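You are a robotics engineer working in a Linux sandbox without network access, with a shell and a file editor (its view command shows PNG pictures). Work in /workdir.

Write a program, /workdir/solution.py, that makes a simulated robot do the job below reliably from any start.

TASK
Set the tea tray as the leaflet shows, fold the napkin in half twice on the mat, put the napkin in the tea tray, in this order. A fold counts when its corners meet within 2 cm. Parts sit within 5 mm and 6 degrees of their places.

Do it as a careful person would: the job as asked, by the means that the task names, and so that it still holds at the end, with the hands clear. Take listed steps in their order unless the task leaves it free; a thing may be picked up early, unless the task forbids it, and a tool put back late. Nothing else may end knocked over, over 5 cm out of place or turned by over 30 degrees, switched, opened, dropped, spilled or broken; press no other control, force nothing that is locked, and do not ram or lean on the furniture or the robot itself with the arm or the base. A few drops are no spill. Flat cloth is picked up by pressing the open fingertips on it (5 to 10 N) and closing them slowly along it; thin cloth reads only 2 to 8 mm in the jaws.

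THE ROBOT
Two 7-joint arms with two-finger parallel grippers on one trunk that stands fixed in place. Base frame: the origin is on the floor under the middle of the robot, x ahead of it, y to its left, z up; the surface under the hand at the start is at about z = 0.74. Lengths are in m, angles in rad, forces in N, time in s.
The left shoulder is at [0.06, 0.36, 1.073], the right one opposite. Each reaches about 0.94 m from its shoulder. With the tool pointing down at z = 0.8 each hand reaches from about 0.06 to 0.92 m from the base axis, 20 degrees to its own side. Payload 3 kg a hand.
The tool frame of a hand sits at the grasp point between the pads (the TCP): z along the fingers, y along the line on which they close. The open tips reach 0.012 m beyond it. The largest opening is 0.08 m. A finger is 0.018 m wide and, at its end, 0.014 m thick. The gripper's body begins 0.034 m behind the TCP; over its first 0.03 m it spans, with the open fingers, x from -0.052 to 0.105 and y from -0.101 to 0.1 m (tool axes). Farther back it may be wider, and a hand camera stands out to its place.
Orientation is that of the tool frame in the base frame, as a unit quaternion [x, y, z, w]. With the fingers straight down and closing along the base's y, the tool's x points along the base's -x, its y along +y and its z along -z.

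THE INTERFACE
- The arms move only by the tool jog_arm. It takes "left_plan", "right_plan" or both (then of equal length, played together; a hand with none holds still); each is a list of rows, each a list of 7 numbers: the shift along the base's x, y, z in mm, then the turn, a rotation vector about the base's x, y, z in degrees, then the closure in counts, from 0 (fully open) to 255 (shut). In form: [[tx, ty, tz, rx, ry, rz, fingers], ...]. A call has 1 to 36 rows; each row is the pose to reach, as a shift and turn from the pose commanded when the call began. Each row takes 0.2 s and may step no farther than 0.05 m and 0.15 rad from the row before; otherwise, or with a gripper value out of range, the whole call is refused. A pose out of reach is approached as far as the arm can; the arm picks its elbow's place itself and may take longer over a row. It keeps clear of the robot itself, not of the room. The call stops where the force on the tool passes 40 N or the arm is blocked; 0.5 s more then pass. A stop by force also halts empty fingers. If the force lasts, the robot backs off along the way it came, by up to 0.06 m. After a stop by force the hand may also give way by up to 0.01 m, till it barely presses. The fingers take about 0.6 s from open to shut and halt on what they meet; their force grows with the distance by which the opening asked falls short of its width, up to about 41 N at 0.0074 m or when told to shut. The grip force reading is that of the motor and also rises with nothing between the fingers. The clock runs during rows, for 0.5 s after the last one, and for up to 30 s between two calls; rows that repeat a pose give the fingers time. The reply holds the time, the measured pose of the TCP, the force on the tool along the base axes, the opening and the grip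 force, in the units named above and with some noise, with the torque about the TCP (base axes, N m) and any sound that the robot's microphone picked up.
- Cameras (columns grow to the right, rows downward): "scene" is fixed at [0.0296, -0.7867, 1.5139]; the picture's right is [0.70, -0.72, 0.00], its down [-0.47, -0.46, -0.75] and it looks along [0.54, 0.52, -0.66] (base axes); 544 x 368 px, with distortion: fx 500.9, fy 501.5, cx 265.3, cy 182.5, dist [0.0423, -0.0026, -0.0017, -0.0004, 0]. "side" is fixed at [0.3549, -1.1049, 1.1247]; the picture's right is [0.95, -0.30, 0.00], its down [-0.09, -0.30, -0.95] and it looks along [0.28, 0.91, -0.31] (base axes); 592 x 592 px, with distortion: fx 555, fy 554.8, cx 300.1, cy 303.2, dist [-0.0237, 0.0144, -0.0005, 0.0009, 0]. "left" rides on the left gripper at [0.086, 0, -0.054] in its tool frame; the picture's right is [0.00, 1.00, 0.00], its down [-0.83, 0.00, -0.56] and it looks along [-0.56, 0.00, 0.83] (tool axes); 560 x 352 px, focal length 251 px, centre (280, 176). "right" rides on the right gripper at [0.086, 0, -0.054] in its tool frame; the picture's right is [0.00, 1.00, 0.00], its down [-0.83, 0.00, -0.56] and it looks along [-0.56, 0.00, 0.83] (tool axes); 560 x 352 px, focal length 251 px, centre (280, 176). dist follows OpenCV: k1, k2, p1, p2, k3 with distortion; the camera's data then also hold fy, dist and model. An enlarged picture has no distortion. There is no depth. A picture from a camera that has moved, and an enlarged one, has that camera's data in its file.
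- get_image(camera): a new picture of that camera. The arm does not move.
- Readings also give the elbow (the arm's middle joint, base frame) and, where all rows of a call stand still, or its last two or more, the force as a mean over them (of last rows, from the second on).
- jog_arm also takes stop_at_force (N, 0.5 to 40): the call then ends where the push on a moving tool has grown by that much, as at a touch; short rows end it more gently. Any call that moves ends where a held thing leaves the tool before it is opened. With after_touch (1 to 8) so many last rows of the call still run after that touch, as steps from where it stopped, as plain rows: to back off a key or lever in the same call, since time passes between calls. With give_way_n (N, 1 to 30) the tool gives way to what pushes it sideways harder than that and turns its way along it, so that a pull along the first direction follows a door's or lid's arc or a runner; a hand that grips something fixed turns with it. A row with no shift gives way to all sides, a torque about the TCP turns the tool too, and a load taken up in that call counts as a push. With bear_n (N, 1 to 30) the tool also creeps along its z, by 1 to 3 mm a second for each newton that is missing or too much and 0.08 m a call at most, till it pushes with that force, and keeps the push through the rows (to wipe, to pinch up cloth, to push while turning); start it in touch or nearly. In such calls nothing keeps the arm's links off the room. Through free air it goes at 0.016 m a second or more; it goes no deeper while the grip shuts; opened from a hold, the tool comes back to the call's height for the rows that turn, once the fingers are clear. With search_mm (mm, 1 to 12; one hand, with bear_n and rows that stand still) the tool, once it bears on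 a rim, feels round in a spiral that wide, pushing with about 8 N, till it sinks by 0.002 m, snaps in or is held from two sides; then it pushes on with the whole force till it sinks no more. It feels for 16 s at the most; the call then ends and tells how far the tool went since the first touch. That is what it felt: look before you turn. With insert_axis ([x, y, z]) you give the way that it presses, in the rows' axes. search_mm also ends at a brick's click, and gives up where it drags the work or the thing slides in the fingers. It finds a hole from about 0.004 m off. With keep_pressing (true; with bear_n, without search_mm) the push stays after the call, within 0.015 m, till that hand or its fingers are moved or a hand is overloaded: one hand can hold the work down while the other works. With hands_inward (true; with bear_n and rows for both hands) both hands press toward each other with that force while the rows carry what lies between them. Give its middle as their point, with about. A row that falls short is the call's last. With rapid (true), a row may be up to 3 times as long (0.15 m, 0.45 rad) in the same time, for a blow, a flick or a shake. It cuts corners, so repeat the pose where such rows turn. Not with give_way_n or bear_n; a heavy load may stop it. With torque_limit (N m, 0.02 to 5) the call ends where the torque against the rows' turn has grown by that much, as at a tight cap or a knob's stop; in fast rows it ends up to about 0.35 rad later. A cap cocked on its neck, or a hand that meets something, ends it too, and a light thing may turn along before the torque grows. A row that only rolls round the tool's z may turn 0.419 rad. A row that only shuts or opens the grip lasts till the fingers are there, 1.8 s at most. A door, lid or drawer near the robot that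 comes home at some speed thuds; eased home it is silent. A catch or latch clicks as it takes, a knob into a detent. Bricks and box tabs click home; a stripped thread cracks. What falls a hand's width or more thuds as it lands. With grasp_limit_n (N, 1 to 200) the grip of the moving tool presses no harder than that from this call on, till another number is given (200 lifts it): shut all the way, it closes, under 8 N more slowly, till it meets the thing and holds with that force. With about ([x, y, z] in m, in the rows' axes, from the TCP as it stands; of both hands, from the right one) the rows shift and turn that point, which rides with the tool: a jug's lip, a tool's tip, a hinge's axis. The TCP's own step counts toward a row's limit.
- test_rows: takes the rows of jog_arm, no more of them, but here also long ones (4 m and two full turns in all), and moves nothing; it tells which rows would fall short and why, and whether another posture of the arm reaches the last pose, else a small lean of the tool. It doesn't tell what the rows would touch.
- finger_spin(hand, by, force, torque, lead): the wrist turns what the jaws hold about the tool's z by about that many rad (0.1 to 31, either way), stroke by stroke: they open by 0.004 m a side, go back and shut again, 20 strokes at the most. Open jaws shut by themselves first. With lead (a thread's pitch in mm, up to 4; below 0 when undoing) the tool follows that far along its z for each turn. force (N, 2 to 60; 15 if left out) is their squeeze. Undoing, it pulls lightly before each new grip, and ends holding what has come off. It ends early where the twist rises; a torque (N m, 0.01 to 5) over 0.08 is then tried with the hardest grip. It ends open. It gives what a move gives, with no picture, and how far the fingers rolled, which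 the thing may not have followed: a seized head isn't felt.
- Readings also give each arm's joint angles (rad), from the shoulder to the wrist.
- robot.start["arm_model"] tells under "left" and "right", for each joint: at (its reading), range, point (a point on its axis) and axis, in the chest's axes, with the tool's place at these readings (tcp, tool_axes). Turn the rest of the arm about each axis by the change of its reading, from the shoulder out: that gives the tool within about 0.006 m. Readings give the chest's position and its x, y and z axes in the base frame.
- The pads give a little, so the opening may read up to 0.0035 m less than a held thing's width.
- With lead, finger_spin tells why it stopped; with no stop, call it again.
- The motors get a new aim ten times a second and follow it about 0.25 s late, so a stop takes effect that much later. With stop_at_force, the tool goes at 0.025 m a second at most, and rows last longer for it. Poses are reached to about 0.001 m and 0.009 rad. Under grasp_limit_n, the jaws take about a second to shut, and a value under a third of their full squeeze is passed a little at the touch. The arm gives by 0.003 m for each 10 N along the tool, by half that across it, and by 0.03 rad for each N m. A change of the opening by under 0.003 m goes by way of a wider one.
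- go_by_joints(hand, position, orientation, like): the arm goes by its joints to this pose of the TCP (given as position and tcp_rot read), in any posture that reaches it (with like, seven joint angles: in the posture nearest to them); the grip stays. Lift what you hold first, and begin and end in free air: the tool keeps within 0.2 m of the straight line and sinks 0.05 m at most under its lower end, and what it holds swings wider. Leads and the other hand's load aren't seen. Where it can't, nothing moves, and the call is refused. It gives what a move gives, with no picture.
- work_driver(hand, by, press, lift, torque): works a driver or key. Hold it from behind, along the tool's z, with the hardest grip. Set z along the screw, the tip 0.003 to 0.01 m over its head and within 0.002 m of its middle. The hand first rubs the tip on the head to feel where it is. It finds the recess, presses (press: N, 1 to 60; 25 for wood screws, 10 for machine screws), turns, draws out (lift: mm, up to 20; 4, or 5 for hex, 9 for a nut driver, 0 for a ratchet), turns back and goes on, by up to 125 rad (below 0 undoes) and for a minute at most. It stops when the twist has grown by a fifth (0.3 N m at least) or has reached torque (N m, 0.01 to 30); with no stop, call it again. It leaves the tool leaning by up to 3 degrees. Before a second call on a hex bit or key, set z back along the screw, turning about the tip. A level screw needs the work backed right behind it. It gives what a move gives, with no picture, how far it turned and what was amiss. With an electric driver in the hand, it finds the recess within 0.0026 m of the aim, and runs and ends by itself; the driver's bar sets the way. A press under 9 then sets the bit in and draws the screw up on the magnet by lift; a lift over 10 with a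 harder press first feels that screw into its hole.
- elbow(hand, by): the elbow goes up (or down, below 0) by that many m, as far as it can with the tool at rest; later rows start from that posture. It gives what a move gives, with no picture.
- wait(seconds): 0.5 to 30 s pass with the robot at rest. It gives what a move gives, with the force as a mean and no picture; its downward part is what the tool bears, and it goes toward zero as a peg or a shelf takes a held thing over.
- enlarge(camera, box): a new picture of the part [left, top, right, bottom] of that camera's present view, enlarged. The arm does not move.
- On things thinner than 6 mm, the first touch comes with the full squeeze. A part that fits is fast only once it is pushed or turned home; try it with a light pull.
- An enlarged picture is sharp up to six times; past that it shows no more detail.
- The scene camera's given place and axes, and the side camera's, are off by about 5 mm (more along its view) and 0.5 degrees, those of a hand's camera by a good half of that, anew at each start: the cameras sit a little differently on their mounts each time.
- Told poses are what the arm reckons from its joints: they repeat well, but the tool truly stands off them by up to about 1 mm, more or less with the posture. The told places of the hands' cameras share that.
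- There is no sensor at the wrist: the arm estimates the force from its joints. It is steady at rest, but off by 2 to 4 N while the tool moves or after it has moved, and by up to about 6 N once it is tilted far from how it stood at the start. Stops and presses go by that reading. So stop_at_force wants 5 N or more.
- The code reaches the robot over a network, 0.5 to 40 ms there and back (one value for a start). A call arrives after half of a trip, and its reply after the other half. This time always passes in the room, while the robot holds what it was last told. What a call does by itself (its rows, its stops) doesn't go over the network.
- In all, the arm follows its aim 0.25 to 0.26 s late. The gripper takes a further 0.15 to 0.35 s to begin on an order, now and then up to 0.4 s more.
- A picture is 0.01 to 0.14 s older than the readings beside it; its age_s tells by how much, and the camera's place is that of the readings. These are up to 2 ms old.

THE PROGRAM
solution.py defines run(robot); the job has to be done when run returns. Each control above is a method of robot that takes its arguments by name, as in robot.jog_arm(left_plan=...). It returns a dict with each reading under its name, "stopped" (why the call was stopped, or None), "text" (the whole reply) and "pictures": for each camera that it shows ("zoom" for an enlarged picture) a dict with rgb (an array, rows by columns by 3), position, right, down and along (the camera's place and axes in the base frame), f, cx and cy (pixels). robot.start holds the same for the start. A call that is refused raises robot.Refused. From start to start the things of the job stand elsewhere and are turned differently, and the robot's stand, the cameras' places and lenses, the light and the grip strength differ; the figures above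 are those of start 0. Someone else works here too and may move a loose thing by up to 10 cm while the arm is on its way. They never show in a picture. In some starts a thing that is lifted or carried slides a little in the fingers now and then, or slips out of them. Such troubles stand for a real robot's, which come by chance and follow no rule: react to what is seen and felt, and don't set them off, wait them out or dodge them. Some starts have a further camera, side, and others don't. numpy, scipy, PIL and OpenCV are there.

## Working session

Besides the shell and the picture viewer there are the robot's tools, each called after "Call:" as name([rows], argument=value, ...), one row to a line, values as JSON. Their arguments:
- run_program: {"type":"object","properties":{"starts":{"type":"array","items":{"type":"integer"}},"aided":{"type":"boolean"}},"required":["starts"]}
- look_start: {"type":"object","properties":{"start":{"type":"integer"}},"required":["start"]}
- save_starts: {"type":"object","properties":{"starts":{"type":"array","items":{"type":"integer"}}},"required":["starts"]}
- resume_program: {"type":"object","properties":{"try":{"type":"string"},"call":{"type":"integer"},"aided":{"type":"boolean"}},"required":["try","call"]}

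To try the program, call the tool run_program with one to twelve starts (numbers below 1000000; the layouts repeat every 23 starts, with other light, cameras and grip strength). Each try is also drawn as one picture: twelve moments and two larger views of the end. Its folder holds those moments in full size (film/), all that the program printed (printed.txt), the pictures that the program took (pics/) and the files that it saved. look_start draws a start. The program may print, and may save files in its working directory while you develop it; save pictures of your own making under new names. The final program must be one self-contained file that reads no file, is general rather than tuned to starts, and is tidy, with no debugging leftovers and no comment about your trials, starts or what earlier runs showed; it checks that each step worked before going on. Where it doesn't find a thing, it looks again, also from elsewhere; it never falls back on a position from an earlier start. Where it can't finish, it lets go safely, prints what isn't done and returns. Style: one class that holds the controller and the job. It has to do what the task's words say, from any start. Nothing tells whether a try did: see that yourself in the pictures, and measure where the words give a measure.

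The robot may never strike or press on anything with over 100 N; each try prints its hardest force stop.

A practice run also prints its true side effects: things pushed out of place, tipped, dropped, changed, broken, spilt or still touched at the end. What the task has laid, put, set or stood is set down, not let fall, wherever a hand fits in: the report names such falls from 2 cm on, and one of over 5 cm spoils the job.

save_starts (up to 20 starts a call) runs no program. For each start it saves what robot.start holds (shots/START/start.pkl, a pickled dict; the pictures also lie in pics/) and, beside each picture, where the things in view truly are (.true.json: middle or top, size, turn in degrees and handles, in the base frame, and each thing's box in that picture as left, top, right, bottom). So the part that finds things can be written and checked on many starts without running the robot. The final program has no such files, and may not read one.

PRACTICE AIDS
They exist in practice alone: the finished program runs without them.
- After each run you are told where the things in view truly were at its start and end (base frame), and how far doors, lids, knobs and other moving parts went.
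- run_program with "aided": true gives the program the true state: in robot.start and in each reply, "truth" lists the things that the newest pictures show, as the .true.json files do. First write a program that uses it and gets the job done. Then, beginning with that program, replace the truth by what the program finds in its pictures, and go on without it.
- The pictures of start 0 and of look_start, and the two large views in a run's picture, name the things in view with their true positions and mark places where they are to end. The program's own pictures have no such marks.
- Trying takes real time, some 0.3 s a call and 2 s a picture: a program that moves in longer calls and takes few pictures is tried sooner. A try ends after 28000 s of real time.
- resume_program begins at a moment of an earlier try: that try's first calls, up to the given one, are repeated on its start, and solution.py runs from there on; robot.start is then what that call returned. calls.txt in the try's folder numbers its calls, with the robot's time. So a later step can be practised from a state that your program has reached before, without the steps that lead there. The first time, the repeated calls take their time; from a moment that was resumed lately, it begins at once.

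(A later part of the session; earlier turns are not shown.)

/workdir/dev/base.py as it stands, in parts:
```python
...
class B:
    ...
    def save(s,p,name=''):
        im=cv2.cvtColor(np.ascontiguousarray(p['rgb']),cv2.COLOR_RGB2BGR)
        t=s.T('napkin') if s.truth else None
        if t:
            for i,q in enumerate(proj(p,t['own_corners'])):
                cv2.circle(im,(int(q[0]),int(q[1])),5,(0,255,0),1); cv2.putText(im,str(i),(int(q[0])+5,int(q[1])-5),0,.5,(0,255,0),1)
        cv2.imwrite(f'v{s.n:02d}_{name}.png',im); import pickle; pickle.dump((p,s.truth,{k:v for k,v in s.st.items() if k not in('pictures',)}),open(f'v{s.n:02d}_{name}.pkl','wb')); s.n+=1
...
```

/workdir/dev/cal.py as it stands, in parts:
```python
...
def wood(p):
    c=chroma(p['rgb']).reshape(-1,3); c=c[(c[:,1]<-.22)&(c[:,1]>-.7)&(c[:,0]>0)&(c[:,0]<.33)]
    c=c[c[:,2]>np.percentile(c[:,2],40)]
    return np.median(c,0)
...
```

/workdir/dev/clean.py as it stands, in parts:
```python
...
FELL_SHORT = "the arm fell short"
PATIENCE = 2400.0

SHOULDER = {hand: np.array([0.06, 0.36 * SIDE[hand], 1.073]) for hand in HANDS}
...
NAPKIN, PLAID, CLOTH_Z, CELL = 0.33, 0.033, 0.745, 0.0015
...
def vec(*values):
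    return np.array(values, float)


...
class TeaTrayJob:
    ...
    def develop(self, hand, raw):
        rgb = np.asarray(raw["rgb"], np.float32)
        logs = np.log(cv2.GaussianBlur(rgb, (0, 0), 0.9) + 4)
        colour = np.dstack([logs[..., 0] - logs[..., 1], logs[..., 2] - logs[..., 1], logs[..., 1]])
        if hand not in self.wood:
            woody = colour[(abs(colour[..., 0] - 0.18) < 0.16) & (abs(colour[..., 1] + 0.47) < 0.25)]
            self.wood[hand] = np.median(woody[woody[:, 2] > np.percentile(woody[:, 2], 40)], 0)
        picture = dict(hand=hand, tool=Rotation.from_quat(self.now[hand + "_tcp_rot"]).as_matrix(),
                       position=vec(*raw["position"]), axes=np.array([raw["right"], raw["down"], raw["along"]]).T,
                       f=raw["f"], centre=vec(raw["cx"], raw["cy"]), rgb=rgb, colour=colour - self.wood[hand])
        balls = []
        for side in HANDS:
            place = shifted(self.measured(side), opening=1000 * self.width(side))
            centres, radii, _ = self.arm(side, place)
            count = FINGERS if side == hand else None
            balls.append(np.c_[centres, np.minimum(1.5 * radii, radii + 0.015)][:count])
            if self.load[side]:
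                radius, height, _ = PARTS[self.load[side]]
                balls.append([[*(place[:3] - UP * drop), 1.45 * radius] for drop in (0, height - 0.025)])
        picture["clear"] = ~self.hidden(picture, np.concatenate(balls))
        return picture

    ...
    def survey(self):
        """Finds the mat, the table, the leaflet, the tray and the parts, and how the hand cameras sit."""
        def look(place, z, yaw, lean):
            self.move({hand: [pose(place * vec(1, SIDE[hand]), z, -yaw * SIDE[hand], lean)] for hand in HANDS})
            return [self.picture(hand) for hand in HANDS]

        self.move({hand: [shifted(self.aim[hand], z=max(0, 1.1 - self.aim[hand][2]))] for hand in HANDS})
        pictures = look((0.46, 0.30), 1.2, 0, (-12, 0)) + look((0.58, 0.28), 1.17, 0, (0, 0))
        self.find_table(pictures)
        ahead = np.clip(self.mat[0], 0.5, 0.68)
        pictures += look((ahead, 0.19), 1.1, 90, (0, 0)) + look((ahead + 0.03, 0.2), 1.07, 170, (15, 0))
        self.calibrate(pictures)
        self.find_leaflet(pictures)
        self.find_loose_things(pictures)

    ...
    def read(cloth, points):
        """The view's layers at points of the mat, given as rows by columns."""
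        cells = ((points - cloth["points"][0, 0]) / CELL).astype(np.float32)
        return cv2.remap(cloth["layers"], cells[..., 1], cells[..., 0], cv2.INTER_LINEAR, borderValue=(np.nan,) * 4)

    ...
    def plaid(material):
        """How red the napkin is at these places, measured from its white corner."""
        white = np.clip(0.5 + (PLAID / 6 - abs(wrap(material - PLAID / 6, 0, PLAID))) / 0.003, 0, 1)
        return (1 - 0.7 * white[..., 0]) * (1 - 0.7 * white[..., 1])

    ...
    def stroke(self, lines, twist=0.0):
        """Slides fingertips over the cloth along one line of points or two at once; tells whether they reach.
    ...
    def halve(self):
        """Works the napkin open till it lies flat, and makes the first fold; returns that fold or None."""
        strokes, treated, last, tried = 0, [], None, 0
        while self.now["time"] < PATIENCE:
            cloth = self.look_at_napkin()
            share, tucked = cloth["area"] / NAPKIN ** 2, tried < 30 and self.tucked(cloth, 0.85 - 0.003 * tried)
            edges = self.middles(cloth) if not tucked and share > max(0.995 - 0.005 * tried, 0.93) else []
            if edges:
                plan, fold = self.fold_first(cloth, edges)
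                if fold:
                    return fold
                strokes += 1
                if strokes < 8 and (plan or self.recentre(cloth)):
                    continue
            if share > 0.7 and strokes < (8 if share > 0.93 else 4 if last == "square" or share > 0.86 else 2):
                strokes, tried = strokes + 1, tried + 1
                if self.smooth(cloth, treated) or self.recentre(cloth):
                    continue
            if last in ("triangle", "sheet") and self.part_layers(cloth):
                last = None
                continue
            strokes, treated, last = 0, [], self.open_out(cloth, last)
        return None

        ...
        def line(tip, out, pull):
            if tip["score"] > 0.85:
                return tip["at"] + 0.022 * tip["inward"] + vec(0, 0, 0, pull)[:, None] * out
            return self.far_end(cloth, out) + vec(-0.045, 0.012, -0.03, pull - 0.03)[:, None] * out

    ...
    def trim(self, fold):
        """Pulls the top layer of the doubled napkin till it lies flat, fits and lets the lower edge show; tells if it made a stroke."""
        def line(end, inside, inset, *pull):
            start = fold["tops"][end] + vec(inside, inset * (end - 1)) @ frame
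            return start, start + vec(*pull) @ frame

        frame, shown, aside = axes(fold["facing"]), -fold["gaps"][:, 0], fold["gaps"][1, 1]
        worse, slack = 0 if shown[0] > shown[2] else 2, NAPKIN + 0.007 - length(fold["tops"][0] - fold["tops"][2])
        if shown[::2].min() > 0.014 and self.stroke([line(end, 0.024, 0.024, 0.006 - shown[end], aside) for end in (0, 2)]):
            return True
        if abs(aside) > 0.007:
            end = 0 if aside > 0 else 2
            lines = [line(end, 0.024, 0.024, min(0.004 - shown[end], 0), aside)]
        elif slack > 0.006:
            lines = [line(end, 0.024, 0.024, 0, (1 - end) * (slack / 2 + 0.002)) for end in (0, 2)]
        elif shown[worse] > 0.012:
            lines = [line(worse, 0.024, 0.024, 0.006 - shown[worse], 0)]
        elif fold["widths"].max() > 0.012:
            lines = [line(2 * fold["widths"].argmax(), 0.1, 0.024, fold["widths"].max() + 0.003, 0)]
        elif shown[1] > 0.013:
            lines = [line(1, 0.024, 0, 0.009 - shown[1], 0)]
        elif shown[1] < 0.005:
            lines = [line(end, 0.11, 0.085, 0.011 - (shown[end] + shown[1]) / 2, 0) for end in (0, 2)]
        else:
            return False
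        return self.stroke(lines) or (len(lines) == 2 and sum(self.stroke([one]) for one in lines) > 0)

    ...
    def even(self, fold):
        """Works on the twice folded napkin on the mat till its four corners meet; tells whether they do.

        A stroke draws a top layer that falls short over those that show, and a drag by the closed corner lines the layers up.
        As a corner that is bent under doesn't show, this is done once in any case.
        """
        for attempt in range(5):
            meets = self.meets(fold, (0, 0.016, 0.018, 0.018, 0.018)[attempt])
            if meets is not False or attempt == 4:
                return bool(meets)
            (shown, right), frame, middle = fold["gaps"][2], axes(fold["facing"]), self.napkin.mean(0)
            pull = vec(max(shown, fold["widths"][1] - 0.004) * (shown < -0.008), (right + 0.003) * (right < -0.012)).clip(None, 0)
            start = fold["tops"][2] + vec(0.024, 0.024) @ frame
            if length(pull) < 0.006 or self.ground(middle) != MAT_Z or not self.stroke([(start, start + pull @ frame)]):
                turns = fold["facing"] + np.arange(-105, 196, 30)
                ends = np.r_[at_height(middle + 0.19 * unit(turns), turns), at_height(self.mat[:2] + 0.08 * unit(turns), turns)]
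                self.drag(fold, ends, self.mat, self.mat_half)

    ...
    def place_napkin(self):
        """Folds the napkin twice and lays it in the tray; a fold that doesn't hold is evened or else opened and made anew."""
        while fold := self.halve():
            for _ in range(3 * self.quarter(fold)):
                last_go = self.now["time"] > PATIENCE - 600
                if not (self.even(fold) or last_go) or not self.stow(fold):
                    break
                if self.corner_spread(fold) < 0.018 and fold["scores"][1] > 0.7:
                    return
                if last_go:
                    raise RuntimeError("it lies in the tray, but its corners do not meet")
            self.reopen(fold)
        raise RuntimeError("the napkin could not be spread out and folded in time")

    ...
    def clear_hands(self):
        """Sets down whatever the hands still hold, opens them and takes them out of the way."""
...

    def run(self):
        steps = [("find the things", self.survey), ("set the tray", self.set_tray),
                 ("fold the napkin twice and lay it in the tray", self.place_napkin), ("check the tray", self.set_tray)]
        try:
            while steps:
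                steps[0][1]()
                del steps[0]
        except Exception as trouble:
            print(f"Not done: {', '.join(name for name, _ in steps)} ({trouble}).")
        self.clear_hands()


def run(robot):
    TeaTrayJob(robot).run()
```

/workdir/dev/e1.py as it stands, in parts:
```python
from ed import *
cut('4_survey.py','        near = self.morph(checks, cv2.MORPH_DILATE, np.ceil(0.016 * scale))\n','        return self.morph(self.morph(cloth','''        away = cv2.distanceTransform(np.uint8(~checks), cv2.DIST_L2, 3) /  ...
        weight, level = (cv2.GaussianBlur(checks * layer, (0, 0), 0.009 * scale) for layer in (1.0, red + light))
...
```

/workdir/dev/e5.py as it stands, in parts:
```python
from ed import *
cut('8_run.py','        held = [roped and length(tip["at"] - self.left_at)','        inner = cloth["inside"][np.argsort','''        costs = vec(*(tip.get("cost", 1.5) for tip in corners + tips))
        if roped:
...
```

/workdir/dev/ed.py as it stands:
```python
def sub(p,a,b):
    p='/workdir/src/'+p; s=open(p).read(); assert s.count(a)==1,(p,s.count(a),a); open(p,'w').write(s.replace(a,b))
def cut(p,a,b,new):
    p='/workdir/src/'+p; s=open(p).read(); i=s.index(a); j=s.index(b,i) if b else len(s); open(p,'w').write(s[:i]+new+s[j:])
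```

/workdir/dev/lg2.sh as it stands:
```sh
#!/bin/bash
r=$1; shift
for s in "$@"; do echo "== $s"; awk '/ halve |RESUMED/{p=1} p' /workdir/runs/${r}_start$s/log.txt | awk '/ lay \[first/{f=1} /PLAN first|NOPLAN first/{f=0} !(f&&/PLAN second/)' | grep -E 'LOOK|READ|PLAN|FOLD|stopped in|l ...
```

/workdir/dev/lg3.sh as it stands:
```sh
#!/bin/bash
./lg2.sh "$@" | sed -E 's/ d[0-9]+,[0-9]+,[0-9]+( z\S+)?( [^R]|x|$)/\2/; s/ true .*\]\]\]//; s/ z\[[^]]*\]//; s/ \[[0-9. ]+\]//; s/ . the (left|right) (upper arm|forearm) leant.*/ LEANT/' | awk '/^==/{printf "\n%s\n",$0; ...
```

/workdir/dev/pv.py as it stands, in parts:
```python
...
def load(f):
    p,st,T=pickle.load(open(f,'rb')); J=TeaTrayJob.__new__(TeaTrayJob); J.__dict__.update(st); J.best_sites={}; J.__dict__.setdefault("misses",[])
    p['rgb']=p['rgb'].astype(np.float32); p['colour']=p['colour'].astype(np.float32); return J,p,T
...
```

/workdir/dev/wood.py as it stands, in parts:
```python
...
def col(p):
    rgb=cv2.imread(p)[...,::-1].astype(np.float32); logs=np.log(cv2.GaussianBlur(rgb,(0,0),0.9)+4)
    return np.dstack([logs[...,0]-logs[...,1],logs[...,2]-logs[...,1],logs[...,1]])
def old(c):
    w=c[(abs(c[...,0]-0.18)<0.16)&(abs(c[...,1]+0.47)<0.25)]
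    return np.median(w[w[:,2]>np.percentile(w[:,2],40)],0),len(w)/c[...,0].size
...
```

```bash
cd /workdir/dev; grep -h -i -E "lean[t]" ../runs/115_start*/printed.txt ../runs/115_start*/*.txt | cut -c1-230 | sort -u | head -12; ./lg2.sh 115 97 99 105 111 | grep -i leant | cut -c1-260
cat > fst.py <<'E'
import subprocess,re,glob,numpy as np,sys
runs={}
for d in glob.glob('../runs/*_start*'):
    r,s=d.split('/')[-1].split('_start')
    if int(r)>=100: runs.setdefault(r,[]).append(s)
F=[];E=[]
for r,ss in sorted(runs.items()):
    t=subprocess.run(['./lg3.sh',r,*ss],capture_output=True,text=True).stdout
    for m in re.finditer(r'\|\d+ ([\d.]+) \(([^)]*)\)[^|]*first:[-\d.]+[^|]*\|\d+ [\d.]+ d(\d+),(\d+),(\d+)',t):
        F.append((float(m[1]),min(0.45 if x=='-' else float(x) for x in m[2].split()),int(m[3]),int(m[4])))
    for m in re.finditer(r'\[([-\d,;]+)\] w \[(-?\d+),(-?\d+)\] est(\d+) T\[\[([-\d,;]+)\]',t):
        g=np.array([list(map(int,x.split(','))) for x in m[1].split(';')]);T=np.array([list(map(int,x.split(','))) for x in m[5].split(';')])
        E.append((int(r),*g[2],int(m[2]),int(m[3]),int(m[4]),np.linalg.norm(T[:,None]-T,axis=-1).max()))
for f in sorted(F): print('%.2f/%.2f:%d,%d'%f,end=' ')
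E=np.array(E);np.save('E.npy',E);print('\n',len(E))
for lo,hi in ((0,12),(12,15),(15,18),(18,20),(20,22),(22,25),(25,30)):
    k=(E[:,5]>=lo)&(E[:,5]<hi);print(lo,hi,k.sum(),(E[k,6]<20).mean().round(2),np.sort(E[k,6]).round().astype(int))
E
python3 fst.py
```

```text
                . l[0.6358, 0.13, 0.756] F[0.7, -1.8, 2.6] w0.0 g25.7 the left forearm leant on something, up to 9 N / touch
                . l[0.6362, 0.1298, 0.7782] F[1.6, -1.6, 0.0] w0.0 g25.1 the left forearm leant on something, up to 11 N / stopped in row 3 (left hand): the arm was blocked; the commanded pose is now the measured one
                . l[0.8069, 0.1144, 0.7611] F[1.7, -18.5, 5.6] w0.002 g35.0 r[0.8052, -0.0884, 0.7609] F[0.4, 17.2, 4.7] w0.0017 g29.9 the left forearm leant on something, up to 14 N
                . l[0.8077, 0.1271, 0.758] F[-1.7, 2.6, 9.1] w0.0462 g0.0 r[0.807, -0.097, 0.7577] F[1.8, 1.4, 3.5] w0.0462 g0.0 the right forearm leant on something, up to 8 N
                . r[0.5059, -0.0635, 0.7824] F[-0.5, -0.8, -1.3] w0.0574 g22.6 the right forearm leant on something, up to 10 N / touch
                . r[0.506, -0.0632, 0.7707] F[0.6, 1.2, 1.6] w0.0451 g22.9 the right forearm leant on something, up to 9 N / touch
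                . r[0.5061, -0.0641, 0.8076] F[-0.3, -0.6, -0.5] w0.0574 g23.2 the right forearm leant on something, up to 11 N
              . l[0.5848, 0.0848, 0.771] F[1.8, -9.5, 1.3] w0.002 g31.9 r[0.5845, -0.1318, 0.7719] F[1.1, 8.0, -0.2] w0.0025 g25.6 the left forearm leant on something, up to 8 N
              . l[0.5966, 0.0811, 0.7994] F[-0.4, -2.8, 1.0] w0.0015 g30.7 r[0.5609, -0.1572, 0.7997] F[1.1, 2.9, 0.7] w0.002 g27.9 the left forearm leant on something, up to 7 N
              . l[0.6337, -0.0335, 0.8713] F[-0.1, -12.5, 4.6] w0.0016 g45.3 r[0.6342, -0.175, 0.8697] F[1.2, 11.3, -1.3] w0.0018 g44.9 the right forearm leant on something, up to 25 N
              . l[0.8063, 0.1158, 0.7746] F[0.6, -23.4, 1.2] w0.002 g34.0 r[0.8051, -0.0878, 0.773] F[0.4, 23.8, -0.3] w0.0017 g30.4 the right forearm leant on something, up to 12 N
              . r[0.8364, 0.0377, 0.7625] F[-1.4, -1.3, 0.5] w0.0 g17.7 the right upper arm leant on something, up to 45 N / stopped in row 9 (right hand): the arm was blocked (upper arm on something outside); the commanded pose i
800 p72 .45 (- - - .72) d168,207,373 sheet:1.24 . the right forearm leant on something,up to 12 N . the left forearm leant on something,up to 14 N . the right forearm leant on something,up to 8 N
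1032 p87 .49 d16,19,330 READ [[-27,1],[-32,-1],[-1,-2]] w [-77,-1] [0.94 .98] true [[[-14,3],[-29,-8]],[[0,3],[8,17]]]x S . the right upper arm leant on something,up to 45 N / (right hand): the arm wa
804 p83 .69 (- .73 - .92) d198,258,383 NOPLAN square 4 sheet:2.94 . the left forearm leant on something,up to 8 N
1060 p100 .90 (- .82 .91 .92) d254,313,444xxxxxxxxxx recentrexx . the left forearm leant on something,up to 11 N / (left hand): the arm was blocked . the left forearm leant on something,up to 9 N / to
1287 p118 .97 (.74 .77 .64 .94) d319,320,469xxxxxxxxxx recentrexx NOPLAN square 4 sheet:3.84 Fl . the left forearm leant on something,up to 7 N
973 p79 .68 (- - .81 .93) d110,222,331 square:3.77 . the right forearm leant on something,up to 25 N
0.95/0.74:25,42 0.95/0.86:22,81 0.95/0.87:28,106 0.97/0.84:25,78 0.97/0.87:7,14 0.98/0.88:0,7 0.98/0.88:45,51 0.98/0.90:31,39 0.99/0.66:4,10 1.00/0.72:5,10 1.00/0.76:10,13 1.00/0.81:23,26 1.00/0.82:6,8 1.00/0.85:8,8 1.00/0.86:23,39 1.00/0.91:15,16 1.01/0.61:19,26 1.01/0.68:10,15 1.01/0.79:4,33 1.01/0.84:5,11 1.01/0.84:30,37 1.01/0.86:4,8 1.01/0.90:4,5 1.01/0.91:4,6 1.02/0.68:20,26 1.02/0.73:6,9 1.02/0.81:1,16 1.02/0.83:1,15 1.02/0.84:28,46 1.02/0.85:4,21 1.02/0.86:24,24 1.02/0.88:2,10 1.02/0.88:3,4 1.02/0.88:3,18 1.02/0.88:12,20 1.02/0.94:6,6 1.03/0.77:11,19 1.03/0.84:16,22 1.03/0.86:27,28 1.03/0.87:24,35 1.03/0.91:16,33 1.04/0.78:5,6 1.04/0.83:4,8 1.04/0.92:4,15 
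 147
0 12 14 0.93 [ 4  4  4  4  4  5  5  9 12 12 12 13 14 46]
12 15 20 0.7 [ 7  9 11 11 12 13 15 15 15 16 16 16 18 19 21 21 27 36 44 48]
15 18 15 0.4 [ 8 11 12 13 15 18 20 21 21 22 24 26 35 36 46]
18 20 17 0.47 [13 15 15 16 16 18 18 19 24 27 31 31 34 37 40 40 45]
20 22 12 0.33 [12 12 15 18 25 25 28 30 31 31 39 39]
22 25 18 0.11 [13 18 22 23 23 24 24 24 25 28 29 30 31 35 39 44 45 45]
25 30 24 0.12 [ 3 14 16 20 21 26 27 28 34 34 34 35 36 37 37 40 40 43 43 46 47 47 48 50]
```

```bash
cd /workdir; sed -n '/def read_fold/,$p' src/6_cloth_see.py; sed -n '/def look_at_napkin/,/def /p' src/*.py | head -60; sed -n '/def play/,/def touch/p' src/2_motion.py
```

```text
    def read_fold(self, cloth, fold):
        """Measures a folded napkin, given roughly which way its fold faces and how its top layer's plaid begins.

        Tells whether it has that shape. If so the fold gains, for the left end, the middle and the right end
        of the open edge: the top layer's places there, and the gaps (along, aside) to the layer under it.
        """
        tips = np.array([tip["at"] for tip in self.quad(cloth)])
        tips = np.roll(tips, -np.argmax(tips @ unit(fold["facing"] + 45)), 0)
        sides = np.roll(tips, -1, 0) - tips
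        if (abs(length(sides) - np.tile([NAPKIN / 2, fold["long"]], 2)) > 0.045).any():
            return False
        facing = heading(sides[3] - sides[1] + (sides[2] - sides[0]) @ axes(90)) - 90
        frame, tops, gaps, scores, widths = axes(facing), [], [], [], []
        for index, side in ((1, 1), (2, -1)):
            inner = tips[index] + vec(0.03, -0.03 * side) @ frame
            outer = self.border(cloth, inner, facing + 180) + self.border(cloth, inner, facing + 90 * side) - inner
            fits = [self.fit_plaid(cloth, vec(*(outer + vec(along, -across * side) @ frame), facing + 90 * (index - 2)),
                                   self.next_corner(fold["begins"], index - 2), (0.004, 0.046), (0.004, 0.046), 0.012)
                    for along, across in ((0.01, 0.008), (0.03, 0.008), (0.01, 0.028))]
            score, top = max(fits, key=lambda fit: fit[0] + 0.15 * (fit is fits[0]))
            own = top[2] - 90 * (index - 2)
            inner = top[:2] + vec(0.022, -0.022 * side) @ axes(own)
            gaps.append([(length(self.border(cloth, inner, own + turn) - inner) - 0.023) * sign for turn, sign in ((180, -1), (90 * side, side))])
            widths.append(2 * (self.border(cloth, top[:2] + vec(0.125, -0.045 * side) @ frame, facing) - top[:2]) @ frame[0] - NAPKIN)
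            tops.append(top[:2])
            scores.append(score)
        _, middle = self.fit_plaid(cloth, vec(*np.mean(tops, 0), facing - 90), self.next_corner(fold["begins"], -1),
                                   (-0.033, 0.033), (0.004, 0.04), 0.011)
        inner = middle[:2] + 0.022 * frame[0]
        aside = gaps[0][1] + gaps[1][1]
        gaps.insert(1, [0.023 - length(self.border(cloth, inner, facing + 180) - inner), aside])
        tops.insert(1, middle[:2])
        fold.update(facing=facing, tops=np.array(tops), gaps=np.array(gaps), widths=vec(*widths), scores=vec(*scores), cloth=cloth)
        return True

    def look_at_napkin(self, toward=None):
        """A view of the whole napkin, with its outline and corners; from over its middle, or its end `toward` that heading."""
        for attempt in range(6):
            if not len(self.napkin):
                self.search(attempt)
                continue
            middle = (self.napkin.min(0) + self.napkin.max(0)) / 2
            ring = unit(np.arange(0, 360, 15))
            cover = self.napkin[np.argmax(self.napkin @ ring.T, 0)] + (0.05 + 0.02 * attempt) * ring
            target = middle if toward is None else self.napkin[np.argmax(self.napkin @ unit(toward))]
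            cloth = self.flatten(self.view(HANDS, target, cover, 0.48 + 0.025 * attempt), middle, 0.4)
            shows = cloth["layers"][..., 0]
            pieces = self.blobs((shows > 0.5) & (self.room(at_height(cloth["points"], 0.78), ["tray"]) > 0.004), 1500)
            self.napkin = cloth["points"][pieces[0]][::40] if pieces else np.zeros((0, 2))
            if not pieces:
                self.shed()
                continue
            if attempt >= 2 or not (self.morph(pieces[0], cv2.MORPH_DILATE, 3) & np.isnan(shows)).any():
                return self.describe(cloth, ndimage.binary_fill_holes(pieces[0]))
        raise RuntimeError("the napkin was not found")

    def describe(self, cloth, mask):
    def play(self, rows, **options):
        """Plays rows of poses; returns why they were stopped, or None."""
        count = len(next(iter(rows.values())))
        for first in range(0, count, 36):
            plans = {}
            for hand, poses in rows.items():
                poses = poses[first:first + 36]
                step = poses[0] - self.measured(hand)
                if length(step[:3]) > 0.049 or length(step[3:6]) > 8.4:
                    self.aim.update({hand: self.measured(hand) for hand in rows})
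                    return FELL_SHORT
                turns = self.turn(poses) * Rotation.from_quat(self.now[hand + "_tcp_rot"]).inv()
                plans[hand + "_plan"] = np.c_[1000 * (poses[:, :3] - self.now[hand + "_position"]),
                                              turns.as_rotvec(degrees=True),
                                              np.round(255 * (1 - np.clip(poses[:, 6], 0, 80) / 80))].tolist()
                self.aim[hand] = poses[-1].copy()
            stopped = self.call("jog_arm", **plans, **options)["stopped"]
            for hand in rows:
                actual = self.measured(hand)
                miss = actual - self.aim[hand]
                if stopped or "bear_n" in options or length(miss[:3]) > 0.004 or length(miss[3:6]) > 1.2:
                    self.aim[hand] = actual
                if "bear_n" not in options and (length(miss[:3]) > 0.015 or length(miss[3:6]) > 6):
                    stopped = stopped or FELL_SHORT
            if stopped:
                return stopped
        return None

    def move(self, ways, speed=0.21, **options):
        return self.play(self.rows(self.aim, ways, speed), **options)

    def set_fingers(self, openings, **options):
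        self.play({hand: np.array([shifted(self.measured(hand), opening=opening)] * 2)
                   for hand, opening in openings.items()}, **options)

    def touch(self, hand, lowest, force=6.0):
```

```bash
cd /workdir/dev; python3 - <<'E'
import numpy as np
E=np.load('E.npy');E=E[E[:,0]>=109];print(len(E))
for lo,hi in ((0,12),(12,15),(15,17),(17,19),(19,22),(22,26)):
    k=(E[:,5]>=lo)&(E[:,5]<hi);print(lo,hi,[(int(r),int(t)) for r,t in E[k][:,[0,6]]])
E
cd ..; sed -n '/^class/,$p' src/1_head.py; sed -n 1,40p src/2_motion.py; sed -n '/def set_tray/,$p' src/5_tins.py; cat dev/ed.py
```

```text
118
0 12 [(109, 12), (109, 13), (109, 5), (109, 5), (109, 4), (109, 4), (109, 3), (109, 4), (109, 4), (113, 45), (113, 12), (115, 12), (115, 13)]
12 15 [(109, 9), (109, 7), (109, 20), (109, 21), (109, 17), (113, 44), (113, 11), (113, 47), (113, 35), (113, 19), (114, 15), (115, 12), (115, 12), (115, 11), (115, 14), (115, 15), (115, 15), (115, 16), (115, 14)]
15 17 [(109, 35), (109, 36), (109, 12), (109, 24), (109, 20), (109, 15), (113, 11), (113, 18)]
17 19 [(109, 37), (109, 15), (109, 16), (109, 15), (109, 45), (109, 39), (109, 27), (109, 26), (113, 13), (113, 13), (114, 18), (114, 18), (115, 21)]
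19 22 [(109, 15), (109, 31), (109, 27), (109, 31), (109, 38), (109, 39), (109, 44), (109, 25), (109, 39), (109, 17), (110, 30), (114, 14), (114, 17), (115, 12), (115, 12)]
22 26 [(109, 30), (109, 27), (109, 28), (109, 34), (109, 30), (109, 44), (109, 24), (109, 22), (109, 43), (109, 43), (109, 38), (109, 18), (113, 44), (113, 44), (114, 21), (115, 24), (115, 24), (115, 23), (115, 13), (115, 14)]
class TeaTrayJob:
    """The controller of both arms and their cameras, and the job that they do."""

    def __init__(self, robot):
        self.robot = robot
        self.now = dict(robot.start)
        self.aim = {hand: pose((0, 0), 0) for hand in HANDS}
        self.load = {hand: None for hand in HANDS}
        self.mount = {hand: np.zeros(6) for hand in HANDS}
        self.wood = {}
        self.table = self.mat = self.mat_half = self.leaflet = self.tray = self.wall = self.tray_hand = None
        self.parts, self.best_sites, self.misses = {}, {}, []
        self.napkin, self.left_at = np.zeros((0, 2)), np.zeros(2)
        for hand in HANDS:
            self.aim[hand] = self.measured(hand)

    # ---------------------------------------------------------------- moving

    def call(self, control, **arguments):
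        reply = getattr(self.robot, control)(**arguments)
        self.now.update(reply)
        return reply

    @staticmethod
    def tilt(poses):
        return Rotation.from_rotvec(np.stack([poses[..., 5], -poses[..., 4], 0 * poses[..., 4]], -1), degrees=True)

    def turn(self, poses):
        spin = Rotation.from_rotvec(poses[..., 3, None] * UP, degrees=True)
        return self.tilt(poses) * spin * Rotation.from_quat([0, 1, 0, 0])

    def measured(self, hand):
        x, _, z = Rotation.from_quat(self.now[hand + "_tcp_rot"]).as_matrix().T
        place = self.now[hand + "_position"]
        result = pose(place, place[2], 0, normed(z[:2]) * np.degrees(np.arccos(min(1, -z[2]))), self.aim[hand][6])
        result[3] = wrap(heading(-self.tilt(result).inv().apply(x)), self.aim[hand][3])
        return result

    def width(self, hand):
        return self.now[hand + "_gripper_width"]

    @staticmethod
    def rows(start, ways, speed, spin=36.0):
        """Cuts the ways of the hands into rows of 0.2 s; all hands pass their n-th pose together."""
        keys = {hand: np.array([start[hand], *way]) for hand, way in ways.items()}
        steps = np.diff(list(keys.values()), axis=1)
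        lasts = np.maximum(length(steps[..., :3]) / speed, length(steps[..., 3:6]) / spin).max(0)
        times = np.r_[0, np.cumsum(np.maximum(lasts, 0.1))]
        count = int(np.ceil(times[-1] / 0.2))
        moments = np.arange(1, count + 1) / count * times[-1]
        return {hand: np.array([np.interp(moments, times, column) for column in key.T]).T for hand, key in keys.items()}

    def play(self, rows, **options):
        """Plays rows of poses; returns why they were stopped, or None."""
        count = len(next(iter(rows.values())))
        for first in range(0, count, 36):
    def set_tray(self):
        for _ in range(3):
            for name in PARTS:
                self.seat(name)
            if self.tray_is_set():
                return
        raise RuntimeError("the parts do not stay in their pockets")

    def seated(self, name):
        return name in self.parts and length(self.parts[name][:2] - self.pocket(name)) < 0.0055

    def tray_is_set(self):
        """Looks at the tray, from more sides if need be; a part that doesn't show in its pocket counts as lost."""
        unseen = set(PARTS)
        for shift in ((0.05, 0), (0.1, 0.09), (0.1, -0.09)):
            picture = self.look_at_tray(shift)
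            sightings = {name: self.find_part(picture, name, self.pocket(name), 0.006) for name in unseen}
            unseen = {name for name, found in sightings.items() if not found or length(found[1][:2] - self.pocket(name)) > 0.0055}
            if not unseen:
                return True
        self.parts = {name: foot for name, foot in self.parts.items() if name not in unseen}
        return False

    def seat(self, name):
        """Brings one part into its pocket, by way of a free spot if the hand at the tray can't reach it."""
        for attempt in range(24):
            if name not in self.parts:
                self.search(attempt)
            elif self.seated(name):
                return
            else:
                hand, target = self.tray_hand, at_height(self.pocket(name), TRAY_FLOOR_Z)
                room, hold, grip = self.plan_carry(hand, name, target)
                far = length(self.parts[name][:2] - SHOULDER[hand][:2]) > 0.74
                if room < 0.003 or (far and abs(hold[1]) > 15) or self.parts[name][1] * SIDE[hand] < -0.26:
                    target = self.relay_spot(name)
                    options = [(*self.plan_carry(side, name, target), side) for side in HANDS
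                               if self.parts[name][1] * SIDE[side] > -0.26]
                    room, hold, grip, hand = max(options, key=lambda option: option[0])
                if room < -0.008:
                    del self.parts[name]
                elif self.pick(hand, name, grip):
                    self.put(hand, name, hold, target)
        raise RuntimeError(f"the {name} is not in its pocket")

    def search(self, attempt=0):
        """Looks over the whole table again for the tray and the loose parts, from another side at each attempt."""
        pictures, yaw = [], (0, -35, 35)[attempt % 3]
        for ahead, lean in ((0.46, -14), (0.6, 0)):
            self.travel({hand: pose((ahead, 0.29 * SIDE[hand]), 1.17, yaw * SIDE[hand], (lean, 0)) for hand in HANDS})
            pictures += [self.picture(hand) for hand in HANDS]
        self.find_loose_things(pictures)

    def look_at_tray(self, shift=(0.0, 0.0)):
        """Finds the tray anew, looking at a point that is shifted from its middle; returns the picture."""
        for attempt in range(3):
            target = self.tray[:2] + shift @ axes(self.tray[2])
            picture = self.view([self.tray_hand], target, self.outline(self.tray, TRAY_HALF, 4)[0], 0.44, enlarged=False)
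            score, place = self.fit_tray(picture, self.tray, 0.006, 2)
            if score > 0.5:
                self.place_tray(place)
            if score > 0.5 or self.find_tray([picture]):
                return picture
            self.search(attempt)
        raise RuntimeError("the tray was not found")

    def grips(self, hand, name, foot, depths, tilts, spare):
        """Grips on the part standing at `foot`, by depth, tilt and yaw, and the room that each leaves."""
        radius, height, _ = PARTS[name]
        depth, tilt, yaw = np.meshgrid(depths, tilts, np.arange(-210, 211, 7.5), indexing="ij")
        poses = pose(foot, foot[2] + height - depth, yaw, tilt[..., None] * unit(yaw), min(80, 2000 * radius + spare))
        room = np.minimum(self.slack({hand: poses}, [name]), self.slack({hand: shifted(poses, z=0.06)}, [name]))
        palm = 0.031 - depth * np.cos(np.radians(tilt)) - radius * abs(np.sin(np.radians(tilt)))
        return poses, np.where(palm > 0.002, np.minimum(room, 0.02), -1)

    def plan_carry(self, hand, name, target):
        """The hold (depth, tilt) that suits both where the part stands and the target, its room, and the grip."""
        depths, tilts = vec(0.012, 0.016, 0.02), np.arange(-40, 41, 5.0)
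        poses, here = self.grips(hand, name, self.parts[name], depths, tilts, 20)
        _, there = self.grips(hand, name, target, depths, tilts, 12)
        yaws = poses[0, 0, :, 3]
        room = np.minimum(here[..., None], there[..., None, :])
        worth = (room + 0.15 * (here[..., None] + there[..., None, :]) + 0.5 * depths[:, None, None, None]
                 - 0.0002 * abs(tilts + 2)[:, None, None]
                 - 1.5e-5 * (abs(yaws[:, None] - yaws) + abs(yaws[:, None] - self.aim[hand][3])))
        best = np.unravel_index(np.argmax(worth), worth.shape)
        return room[best], (depths[best[0]], tilts[best[1]]), poses[best[:3]]

    def relay_spot(self, name):
        """A free and level spot that both hands reach."""
        radius, height, _ = PARTS[name]
        spots = self.plane(self.table.mean(0), (self.table[1] - self.table[0]) / 2 - 0.06, 0.02, TABLE_Z).reshape(-1, 3)
        spots = spots[abs(spots[:, 1]) < 0.23]
        mat_edge = (abs((spots[:, :2] - self.mat[:2]) @ axes(self.mat[2]).T) - self.mat_half).max(1)
        free = self.room(spots + UP * 0.02, [name]) - radius - 0.025
        if len(self.napkin):
            free = np.minimum(free, length(spots[:, None, :2] - self.napkin).min(1) - radius - 0.025)
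        keep = (abs(mat_edge) > radius + 0.006) & (free > -0.015) & (length(spots - self.parts[name]) > 0.04)
        spots, free = spots[keep], free[keep]
        if not len(spots):
            raise RuntimeError("there is no free spot on the table")
        yaws = np.arange(-180, 181, 30)
        poses = pose(spots[:, None], TABLE_Z + height - 0.016, yaws)
        reach = [self.slack({hand: poses}, [name]).max(1) for hand in HANDS]
        far = np.max([length(spots[:, :2] - SHOULDER[hand][:2]) for hand in HANDS], 0)
        worth = np.minimum(free, 0.025) + np.minimum(np.min(reach, 0), 0.02) - 0.03 * abs(far - 0.62)
        spot = spots[np.argmax(worth)]
        return at_height(spot, self.ground(spot[:2]))

    def sight(self, hand, grip, above, z, angle):
        """A pose above the grip from which the camera sees the place under it, at height z, at that angle to the tool."""
        high, tilt = shifted(grip, z=above), grip[4:6] @ unit(grip[3])
        eye = self.turn(high).apply(CAMERA_PLACE)
        ahead = -eye[:2] @ unit(grip[3]) - (high[2] + eye[2] - z) * np.tan(np.radians(angle + tilt))
        shares = np.linspace(0, 1, 9)
        options = shifted(high, shares[:, None] * ahead * unit(grip[3]))
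        return self.within_reach(hand, options[np.argmax(np.minimum(self.slack({hand: options}), 0.008) + 0.01 * shares)])

    def pick(self, hand, name, grip):
        """Looks at the part from above it, takes it and lifts it; tells whether the hand has it."""
        (radius, height, _), expected = PARTS[name], self.parts[name]
        goals = {hand: self.sight(hand, grip, 0.1, expected[2] + height, 16)}
        if length(self.aim[OTHER[hand]][:2] - grip[:2]) < 0.3:
            goals[OTHER[hand]] = self.rest(OTHER[hand])
        if not self.travel(goals, low=0.86):
            return False
        found = self.find_part(self.picture(hand), name, expected)
        if not found:
            del self.parts[name]
            return False
        self.parts[name], moved = found[1], found[1] - expected
        if length(moved) > 0.008:
            return False
        grip = shifted(grip, moved, moved[2])
        if self.move({hand: [shifted(grip, z=0.075), shifted(grip, z=0.04)]}, 0.12) or self.move({hand: [grip]}, 0.05):
            self.rise([hand])
            return False
        self.set_fingers({hand: 0}, grasp_limit_n=27)
        if abs(self.width(hand) - 2 * radius) > 0.007:
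            self.set_fingers({hand: 80})
            self.rise([hand])
            return False
        self.load[hand] = name
        self.move({hand: [shifted(self.aim[hand], z=0.025)]}, 0.05)
        return self.still_holds(hand)

    def still_holds(self, hand):
        """Tells whether the hand still has its part; if not, the part counts as lost."""
        name = self.load[hand]
        if abs(self.width(hand) - 2 * PARTS[name][0]) < 0.007:
            return True
        self.load[hand] = None
        self.parts.pop(name, None)
        self.rise([hand], 0.05)
        self.set_fingers({hand: 80})
        return False

    def hold_over(self, hand, name, hold, target):
        """The pose in which the held part stands on the target."""
        poses, room = self.grips(hand, name, target, *hold, 12)
        return shifted(poses.reshape(-1, 7)[np.argmax(room - 1.5e-5 * abs(poses[..., 3] - self.aim[hand][3]))], opening=0)

    def carry(self, hand, goal, hold):
        """Takes the held part to the goal over the other parts; tells whether it got there."""
        goals = {hand: goal}
        if length(self.aim[OTHER[hand]][:2] - goal[:2]) < 0.35:
            goals[OTHER[hand]] = self.rest(OTHER[hand])
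        arrived = self.travel(goals, 0.18, 0.83 + PARTS[self.load[hand]][1] - hold[0])
        return self.still_holds(hand) and arrived

    def put(self, hand, name, hold, target):
        """Sets the held part down at the target, which is its pocket or a free spot; failing that, wherever it can stand."""
        spots = [target, self.parts[name]]
        if target[2] == TRAY_FLOOR_Z:
            if self.insert(hand, name, hold):
                return self.release(hand, name, at_height(self.pocket(name), TRAY_FLOOR_Z))
            if self.load[hand]:
                spots[0] = self.relay_spot(name)
        for spot in spots:
            if not self.load[hand]:
                break
            down = self.hold_over(hand, name, hold, spot)
            if self.carry(hand, shifted(down, z=0.09), hold):
                if not self.move({hand: [shifted(down, z=0.025)]}, 0.09):
                    self.touch(hand, down[2] - 0.006)
                if self.still_holds(hand):
                    self.release(hand, name, spot)
        if self.load[hand]:
            raise RuntimeError(f"there is no clear way for the {name}")
        if target[2] == TRAY_FLOOR_Z:
            self.parts.pop(name, None)

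    def insert(self, hand, name, hold):
        """Lowers the held part into its pocket, feeling round for it if it lands on the rim; tells whether it is in."""
        for _ in range(3):
            down = self.hold_over(hand, name, hold, at_height(self.pocket(name), TRAY_FLOOR_Z))
            if not self.carry(hand, self.sight(hand, down, 0.13, POCKET_RIM_Z, 12), hold):
                return False
            score, place = self.fit_tray(self.picture(hand), self.tray, 0.006, 2)
            if score < 0.5:
                self.look_at_tray()
                continue
            self.place_tray(place)
            down = self.hold_over(hand, name, hold, at_height(self.pocket(name), TRAY_FLOOR_Z))
            if not self.carry(hand, shifted(down, z=0.085), hold):
                return False
            if not self.move({hand: [shifted(down, z=0.03)]}, 0.06):
                self.touch(hand, down[2] - 0.004)
                met = self.aim[hand][2]
                if 0.007 < met - down[2] < 0.028:
                    self.play({hand: np.array([self.aim[hand]] * 4)}, bear_n=7, search_mm=4, insert_axis=[0, 0, -1])
                if self.aim[hand][2] < max(down[2] + 0.007, met - 0.01):
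                    return self.still_holds(hand)
            self.rise([hand])
            self.still_holds(hand)
            break
        return False

    def release(self, hand, name, foot):
        """Lets go of the part, rises and sees that it stayed; one that clings to a finger is held down while they open."""
        radius, height, _ = PARTS[name]
        self.set_fingers({hand: 2000 * radius + 12})
        down = self.aim[hand]
        self.load[hand], self.parts[name] = None, foot
        for _ in range(5):
            self.rise([hand], 0.075)
            picture = self.picture(hand)
            if self.find_part(picture, name, foot, 0.008):
                return
            between = self.plane(self.aim[hand], (0.008, 0.008), 0.004, self.aim[hand][2] - 0.015) - at_height(radius * unit(down[3]), 0)
            if not np.nanmean(self.sample(dict(picture, clear=picture["clear"] | True), self.part_pixels(picture, name)[0], between)) > 0.8:
                break
            self.move({hand: [shifted(down, z=0.02)]}, 0.05)
            self.touch(hand, down[2] - 0.024, 16)
            self.set_fingers({hand: 2000 * radius + 26})
        if foot[2] != TRAY_FLOOR_Z:
            del self.parts[name]
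def sub(p,a,b):
    p='/workdir/src/'+p; s=open(p).read(); assert s.count(a)==1,(p,s.count(a),a); open(p,'w').write(s.replace(a,b))
def cut(p,a,b,new):
    p='/workdir/src/'+p; s=open(p).read(); i=s.index(a); j=s.index(b,i) if b else len(s); open(p,'w').write(s[:i]+new+s[j:])
```

```bash
cd /workdir/dev; python3 - <<'E'
from ed import *
sub('3_see.py','''            woody = colour[(abs(colour[..., 0] - 0.18) < 0.16) & (abs(colour[..., 1] + 0.47) < 0.25)]
            self.wood[hand] = np.median(woody[woody[:, 2] > np.percentile(woody[:, 2], 40)], 0)
''','''            self.wood[hand] = vec(0.15, 0, 0)
            for reach in (0.3, 0.16):
                woody = colour[(abs(colour[..., 0] - self.wood[hand][0]) < reach) & (abs(colour[..., 1] + 0.47) < 0.25)]
                self.wood[hand] = np.median(woody[woody[:, 2] > np.percentile(woody[:, 2], 40)], 0).astype(np.float32)
''')
sub('8_run.py','tried < 30 and','tried < 45 and')
sub('8_run.py','max(0.995 - 0.005 * tried, 0.93)','max(0.995 - 0.0008 * tried, 0.95)')
sub('8_run.py','(0, 0.016, 0.018, 0.018, 0.018)','(0, 0.016, 0.018, 0.021, 0.026)')
sub('8_run.py','''        if shown[::2].min() > 0.014 and self.stroke([line(end, 0.024, 0.024, 0.006 - shown[end], aside) for end in (0, 2)]):
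            return True
        if abs(aside) > 0.007:
''','''        overshoots = shown.min() > 0.013 and fold["widths"].min() > -0.004
        if shown[::2].min() > 0.014 and not overshoots and self.stroke([line(end, 0.024, 0.024, 0.006 - shown[end], aside) for end in (0, 2)]):
            return True
        if overshoots:
            lines = [line(end, 0.05, 0.024, fold["widths"][end // 2] + 2 * PLAID, 0) for end in (0, 2)]
        elif abs(aside) > 0.007:
''')
sub('8_run.py','''        """Pulls the top layer of the doubled napkin till it lies flat, fits and lets the lower edge show; tells if it made a stroke."""
''','''        """Pulls the top layer of the doubled napkin till it lies flat, fits and lets the lower edge show; tells if it made a stroke.

        A top layer that seems to fall short although it is long enough overshoots by a check of the plaid.
        """
''')
cut('8_run.py','    def run(self):','def run(robot)','''    def run(self):
        """Takes the steps in their order; after a setback it clears the hands and, time allowing, takes that step again."""
        steps = [("find the things", self.survey), ("set the tray", self.set_tray),
                 ("fold the napkin twice and lay it in the tray", self.place_napkin), ("check the tray", self.set_tray)]
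        while steps:
            try:
                steps[0][1]()
                del steps[0]
            except Exception as trouble:
                self.setbacks += 1
                if self.setbacks > 4 or self.now["time"] > PATIENCE - LAST_GO:
                    print(f"Not done: {', '.join(name for name, _ in steps)} ({trouble}).")
                    break
                with contextlib.suppress(self.robot.Refused):
                    self.clear_hands()
        with contextlib.suppress(self.robot.Refused):
            self.clear_hands()


''')
sub('8_run.py','last_go = self.now["time"] > PATIENCE - 600','last_go = self.now["time"] > PATIENCE - LAST_GO')
sub('1_head.py','PATIENCE = 2400.0\n','# The seconds after which no new fold is begun, and those before that in which none is opened again.\nPATIENCE, LAST_GO = 2300.0, 500.0\n')
sub('1_head.py','        self.wood = {}\n','        self.wood, self.setbacks = {}, 0\n')
sub('4_survey.py','''        pictures = look((0.46, 0.30), 1.2, 0, (-12, 0)) + look((0.58, 0.28), 1.17, 0, (0, 0))
''','''        self.wood, inward = {}, 0.02 * self.setbacks
        pictures = look((0.46 + inward, 0.30 - inward), 1.2, 0, (-12, 0)) + look((0.58, 0.28 - inward), 1.17, 0, (0, 0))
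''')
E
cd ..; dev/build.sh; cp dev/clean.py solution.py; sed -n '/def room/,/def /p' solution.py; grep -n "Refused\|contextlib" solution.py; awk 'length>140' solution.py | cut -c1-170
python3 - <<'E'
import runpy,json,glob,os,numpy as np,cv2
M=runpy.run_path('/workdir/solution.py');J=M['TeaTrayJob']
print(open('/workdir/runs/115_start94/pics/004_right.json').read()[:400])
src=open('/workdir/dev/wood.py').read().split('for n,m')[0];exec(src)
def two(c):
    w=np.array([.15,0,0])
    for r in (.3,.16):
        k=c[(abs(c[...,0]-w[0])<r)&(abs(c[...,1]+.47)<.25)];w=np.median(k[k[:,2]>np.percentile(k[:,2],40)],0)
    return w
seen=set();R=[]
for d in sorted(glob.glob('/workdir/runs/*_start*'))[::-1]:
    s=d.split('start')[1];ps=[d+'/pics/003_left.png',d+'/pics/004_right.png']
    if s in seen or not all(map(os.path.exists,ps)):continue
    seen.add(s)
    for p in ps:c=col(p);R.append([int(s),*(two(c)-old(c)[0]),*two(c)])
R=np.array(R);np.set_printoptions(precision=3,suppress=True);print(R[np.argsort(-abs(R[:,1:3]).max(1))[:5]])
E
```

```text
2061 dev/clean.py
    def room(self, points, skip=()):
        """Distance of the points from the wall, the leaflet, the tray and the parts."""
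        gaps = [np.full(points.shape[:-1], 1.0)]
        if self.wall is not None:
            gaps.append(abs(self.wall) - np.sign(self.wall) * points[..., 1])
        if self.leaflet is not None:
            front, side = np.moveaxis((points[..., :2] - self.leaflet[:2]) @ axes(self.leaflet[2]).T, -1, 0)
            face = front * np.cos(LEAFLET_SLOPE) + (points[..., 2] - TABLE_Z) * np.sin(LEAFLET_SLOPE)
            section = np.maximum.reduce([face, -front - LEAFLET_DEPTH, points[..., 2] - LEAFLET_TOP_Z])
            gaps.append(self.outside(section, abs(side) - self.leaflet[3]) - 0.004)
        if self.tray is not None and "tray" not in skip:
            local = (points[..., :2] - self.tray[:2]) @ axes(self.tray[2]).T
            beyond, hollow = abs(local) - TRAY_HALF, (COMPARTMENT_HALF - abs(local - COMPARTMENT)).min(-1)
            gaps.append(np.maximum(self.outside(beyond[..., 0], beyond[..., 1], points[..., 2] - TRAY_RIM_Z), hollow))
        for name, foot in self.parts.items():
            if name not in skip and name not in self.load.values():
                radius, height, _ = PARTS[name]
                gaps.append(self.outside(length(points[..., :2] - foot[:2]) - radius, points[..., 2] - foot[2] - height))
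        return np.min(gaps, 0)

    @staticmethod
    def between(*arms):
7:import contextlib
402:            with contextlib.suppress(self.robot.Refused):
406:            with contextlib.suppress(self.robot.Refused):
2054:                with contextlib.suppress(self.robot.Refused):
2056:        with contextlib.suppress(self.robot.Refused):
            gaps.append([(length(self.border(cloth, inner, own + turn) - inner) - 0.023) * sign for turn, sign in ((180, -1), (90 * side, side))])
        end, leave, arrive, out, back = grid(range(len(ends)), (-80, -40, 0, 40, 80), (-60, -30, 0, 30, 60), (0.15, 0.35, 0.6), (0.2, 0.4, 0.6, 0.85))
        overhang = np.maximum((abs((cloth[:, -1] - area[:2]) @ axes(area[2]).T) - half).max(-1) + vec(0, 0, 0, 0, 0.018)[[*range(5)] * 2], 0)
            down = {side: self.within_reach(side, pose(middle + (0, 0.11 * SIDE[side]), 0.79, -90 * SIDE[side], opening=0)) for side in HANDS}
        return any(self.stroke([(middle + arms[best], middle + arms[best] + pulls[best])]) for best in np.argsort(-gains) if gains[best] > 0.012)
                cost = 4 * (0.9 - max(a["score"], b["score"])) + 1.5 * (0.9 - min(a["score"], b["score"])) + 12 * abs(0.32 - length(a["at"] - b["at"]))
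        if shown[::2].min() > 0.014 and not overshoots and self.stroke([line(end, 0.024, 0.024, 0.006 - shown[end], aside) for end in (0, 2)]):
{"position": [0.3866, -0.2992, 1.2706], "right": [-0.0002, 1.0, 0.0001], "down": [0.9268, 0.0002, 0.3756], "along": [0.3756, 0.0002, -0.9268], "f": 250.6, "cx": 280.0, "cy": 176.0, "age_s": 0.092}
[[ 94.     -0.166  -0.021   0.634  -0.025  -0.312   5.139]
 [109.     -0.016   0.029   0.089   0.014  -0.355   5.009]
 [ 55.     -0.004   0.014  -0.108   0.141  -0.409   4.875]
 [ 42.     -0.004   0.013  -0.05    0.152  -0.383   5.045]
 [ 60.     -0.003   0.011  -0.004   0.149  -0.389   4.965]]
```

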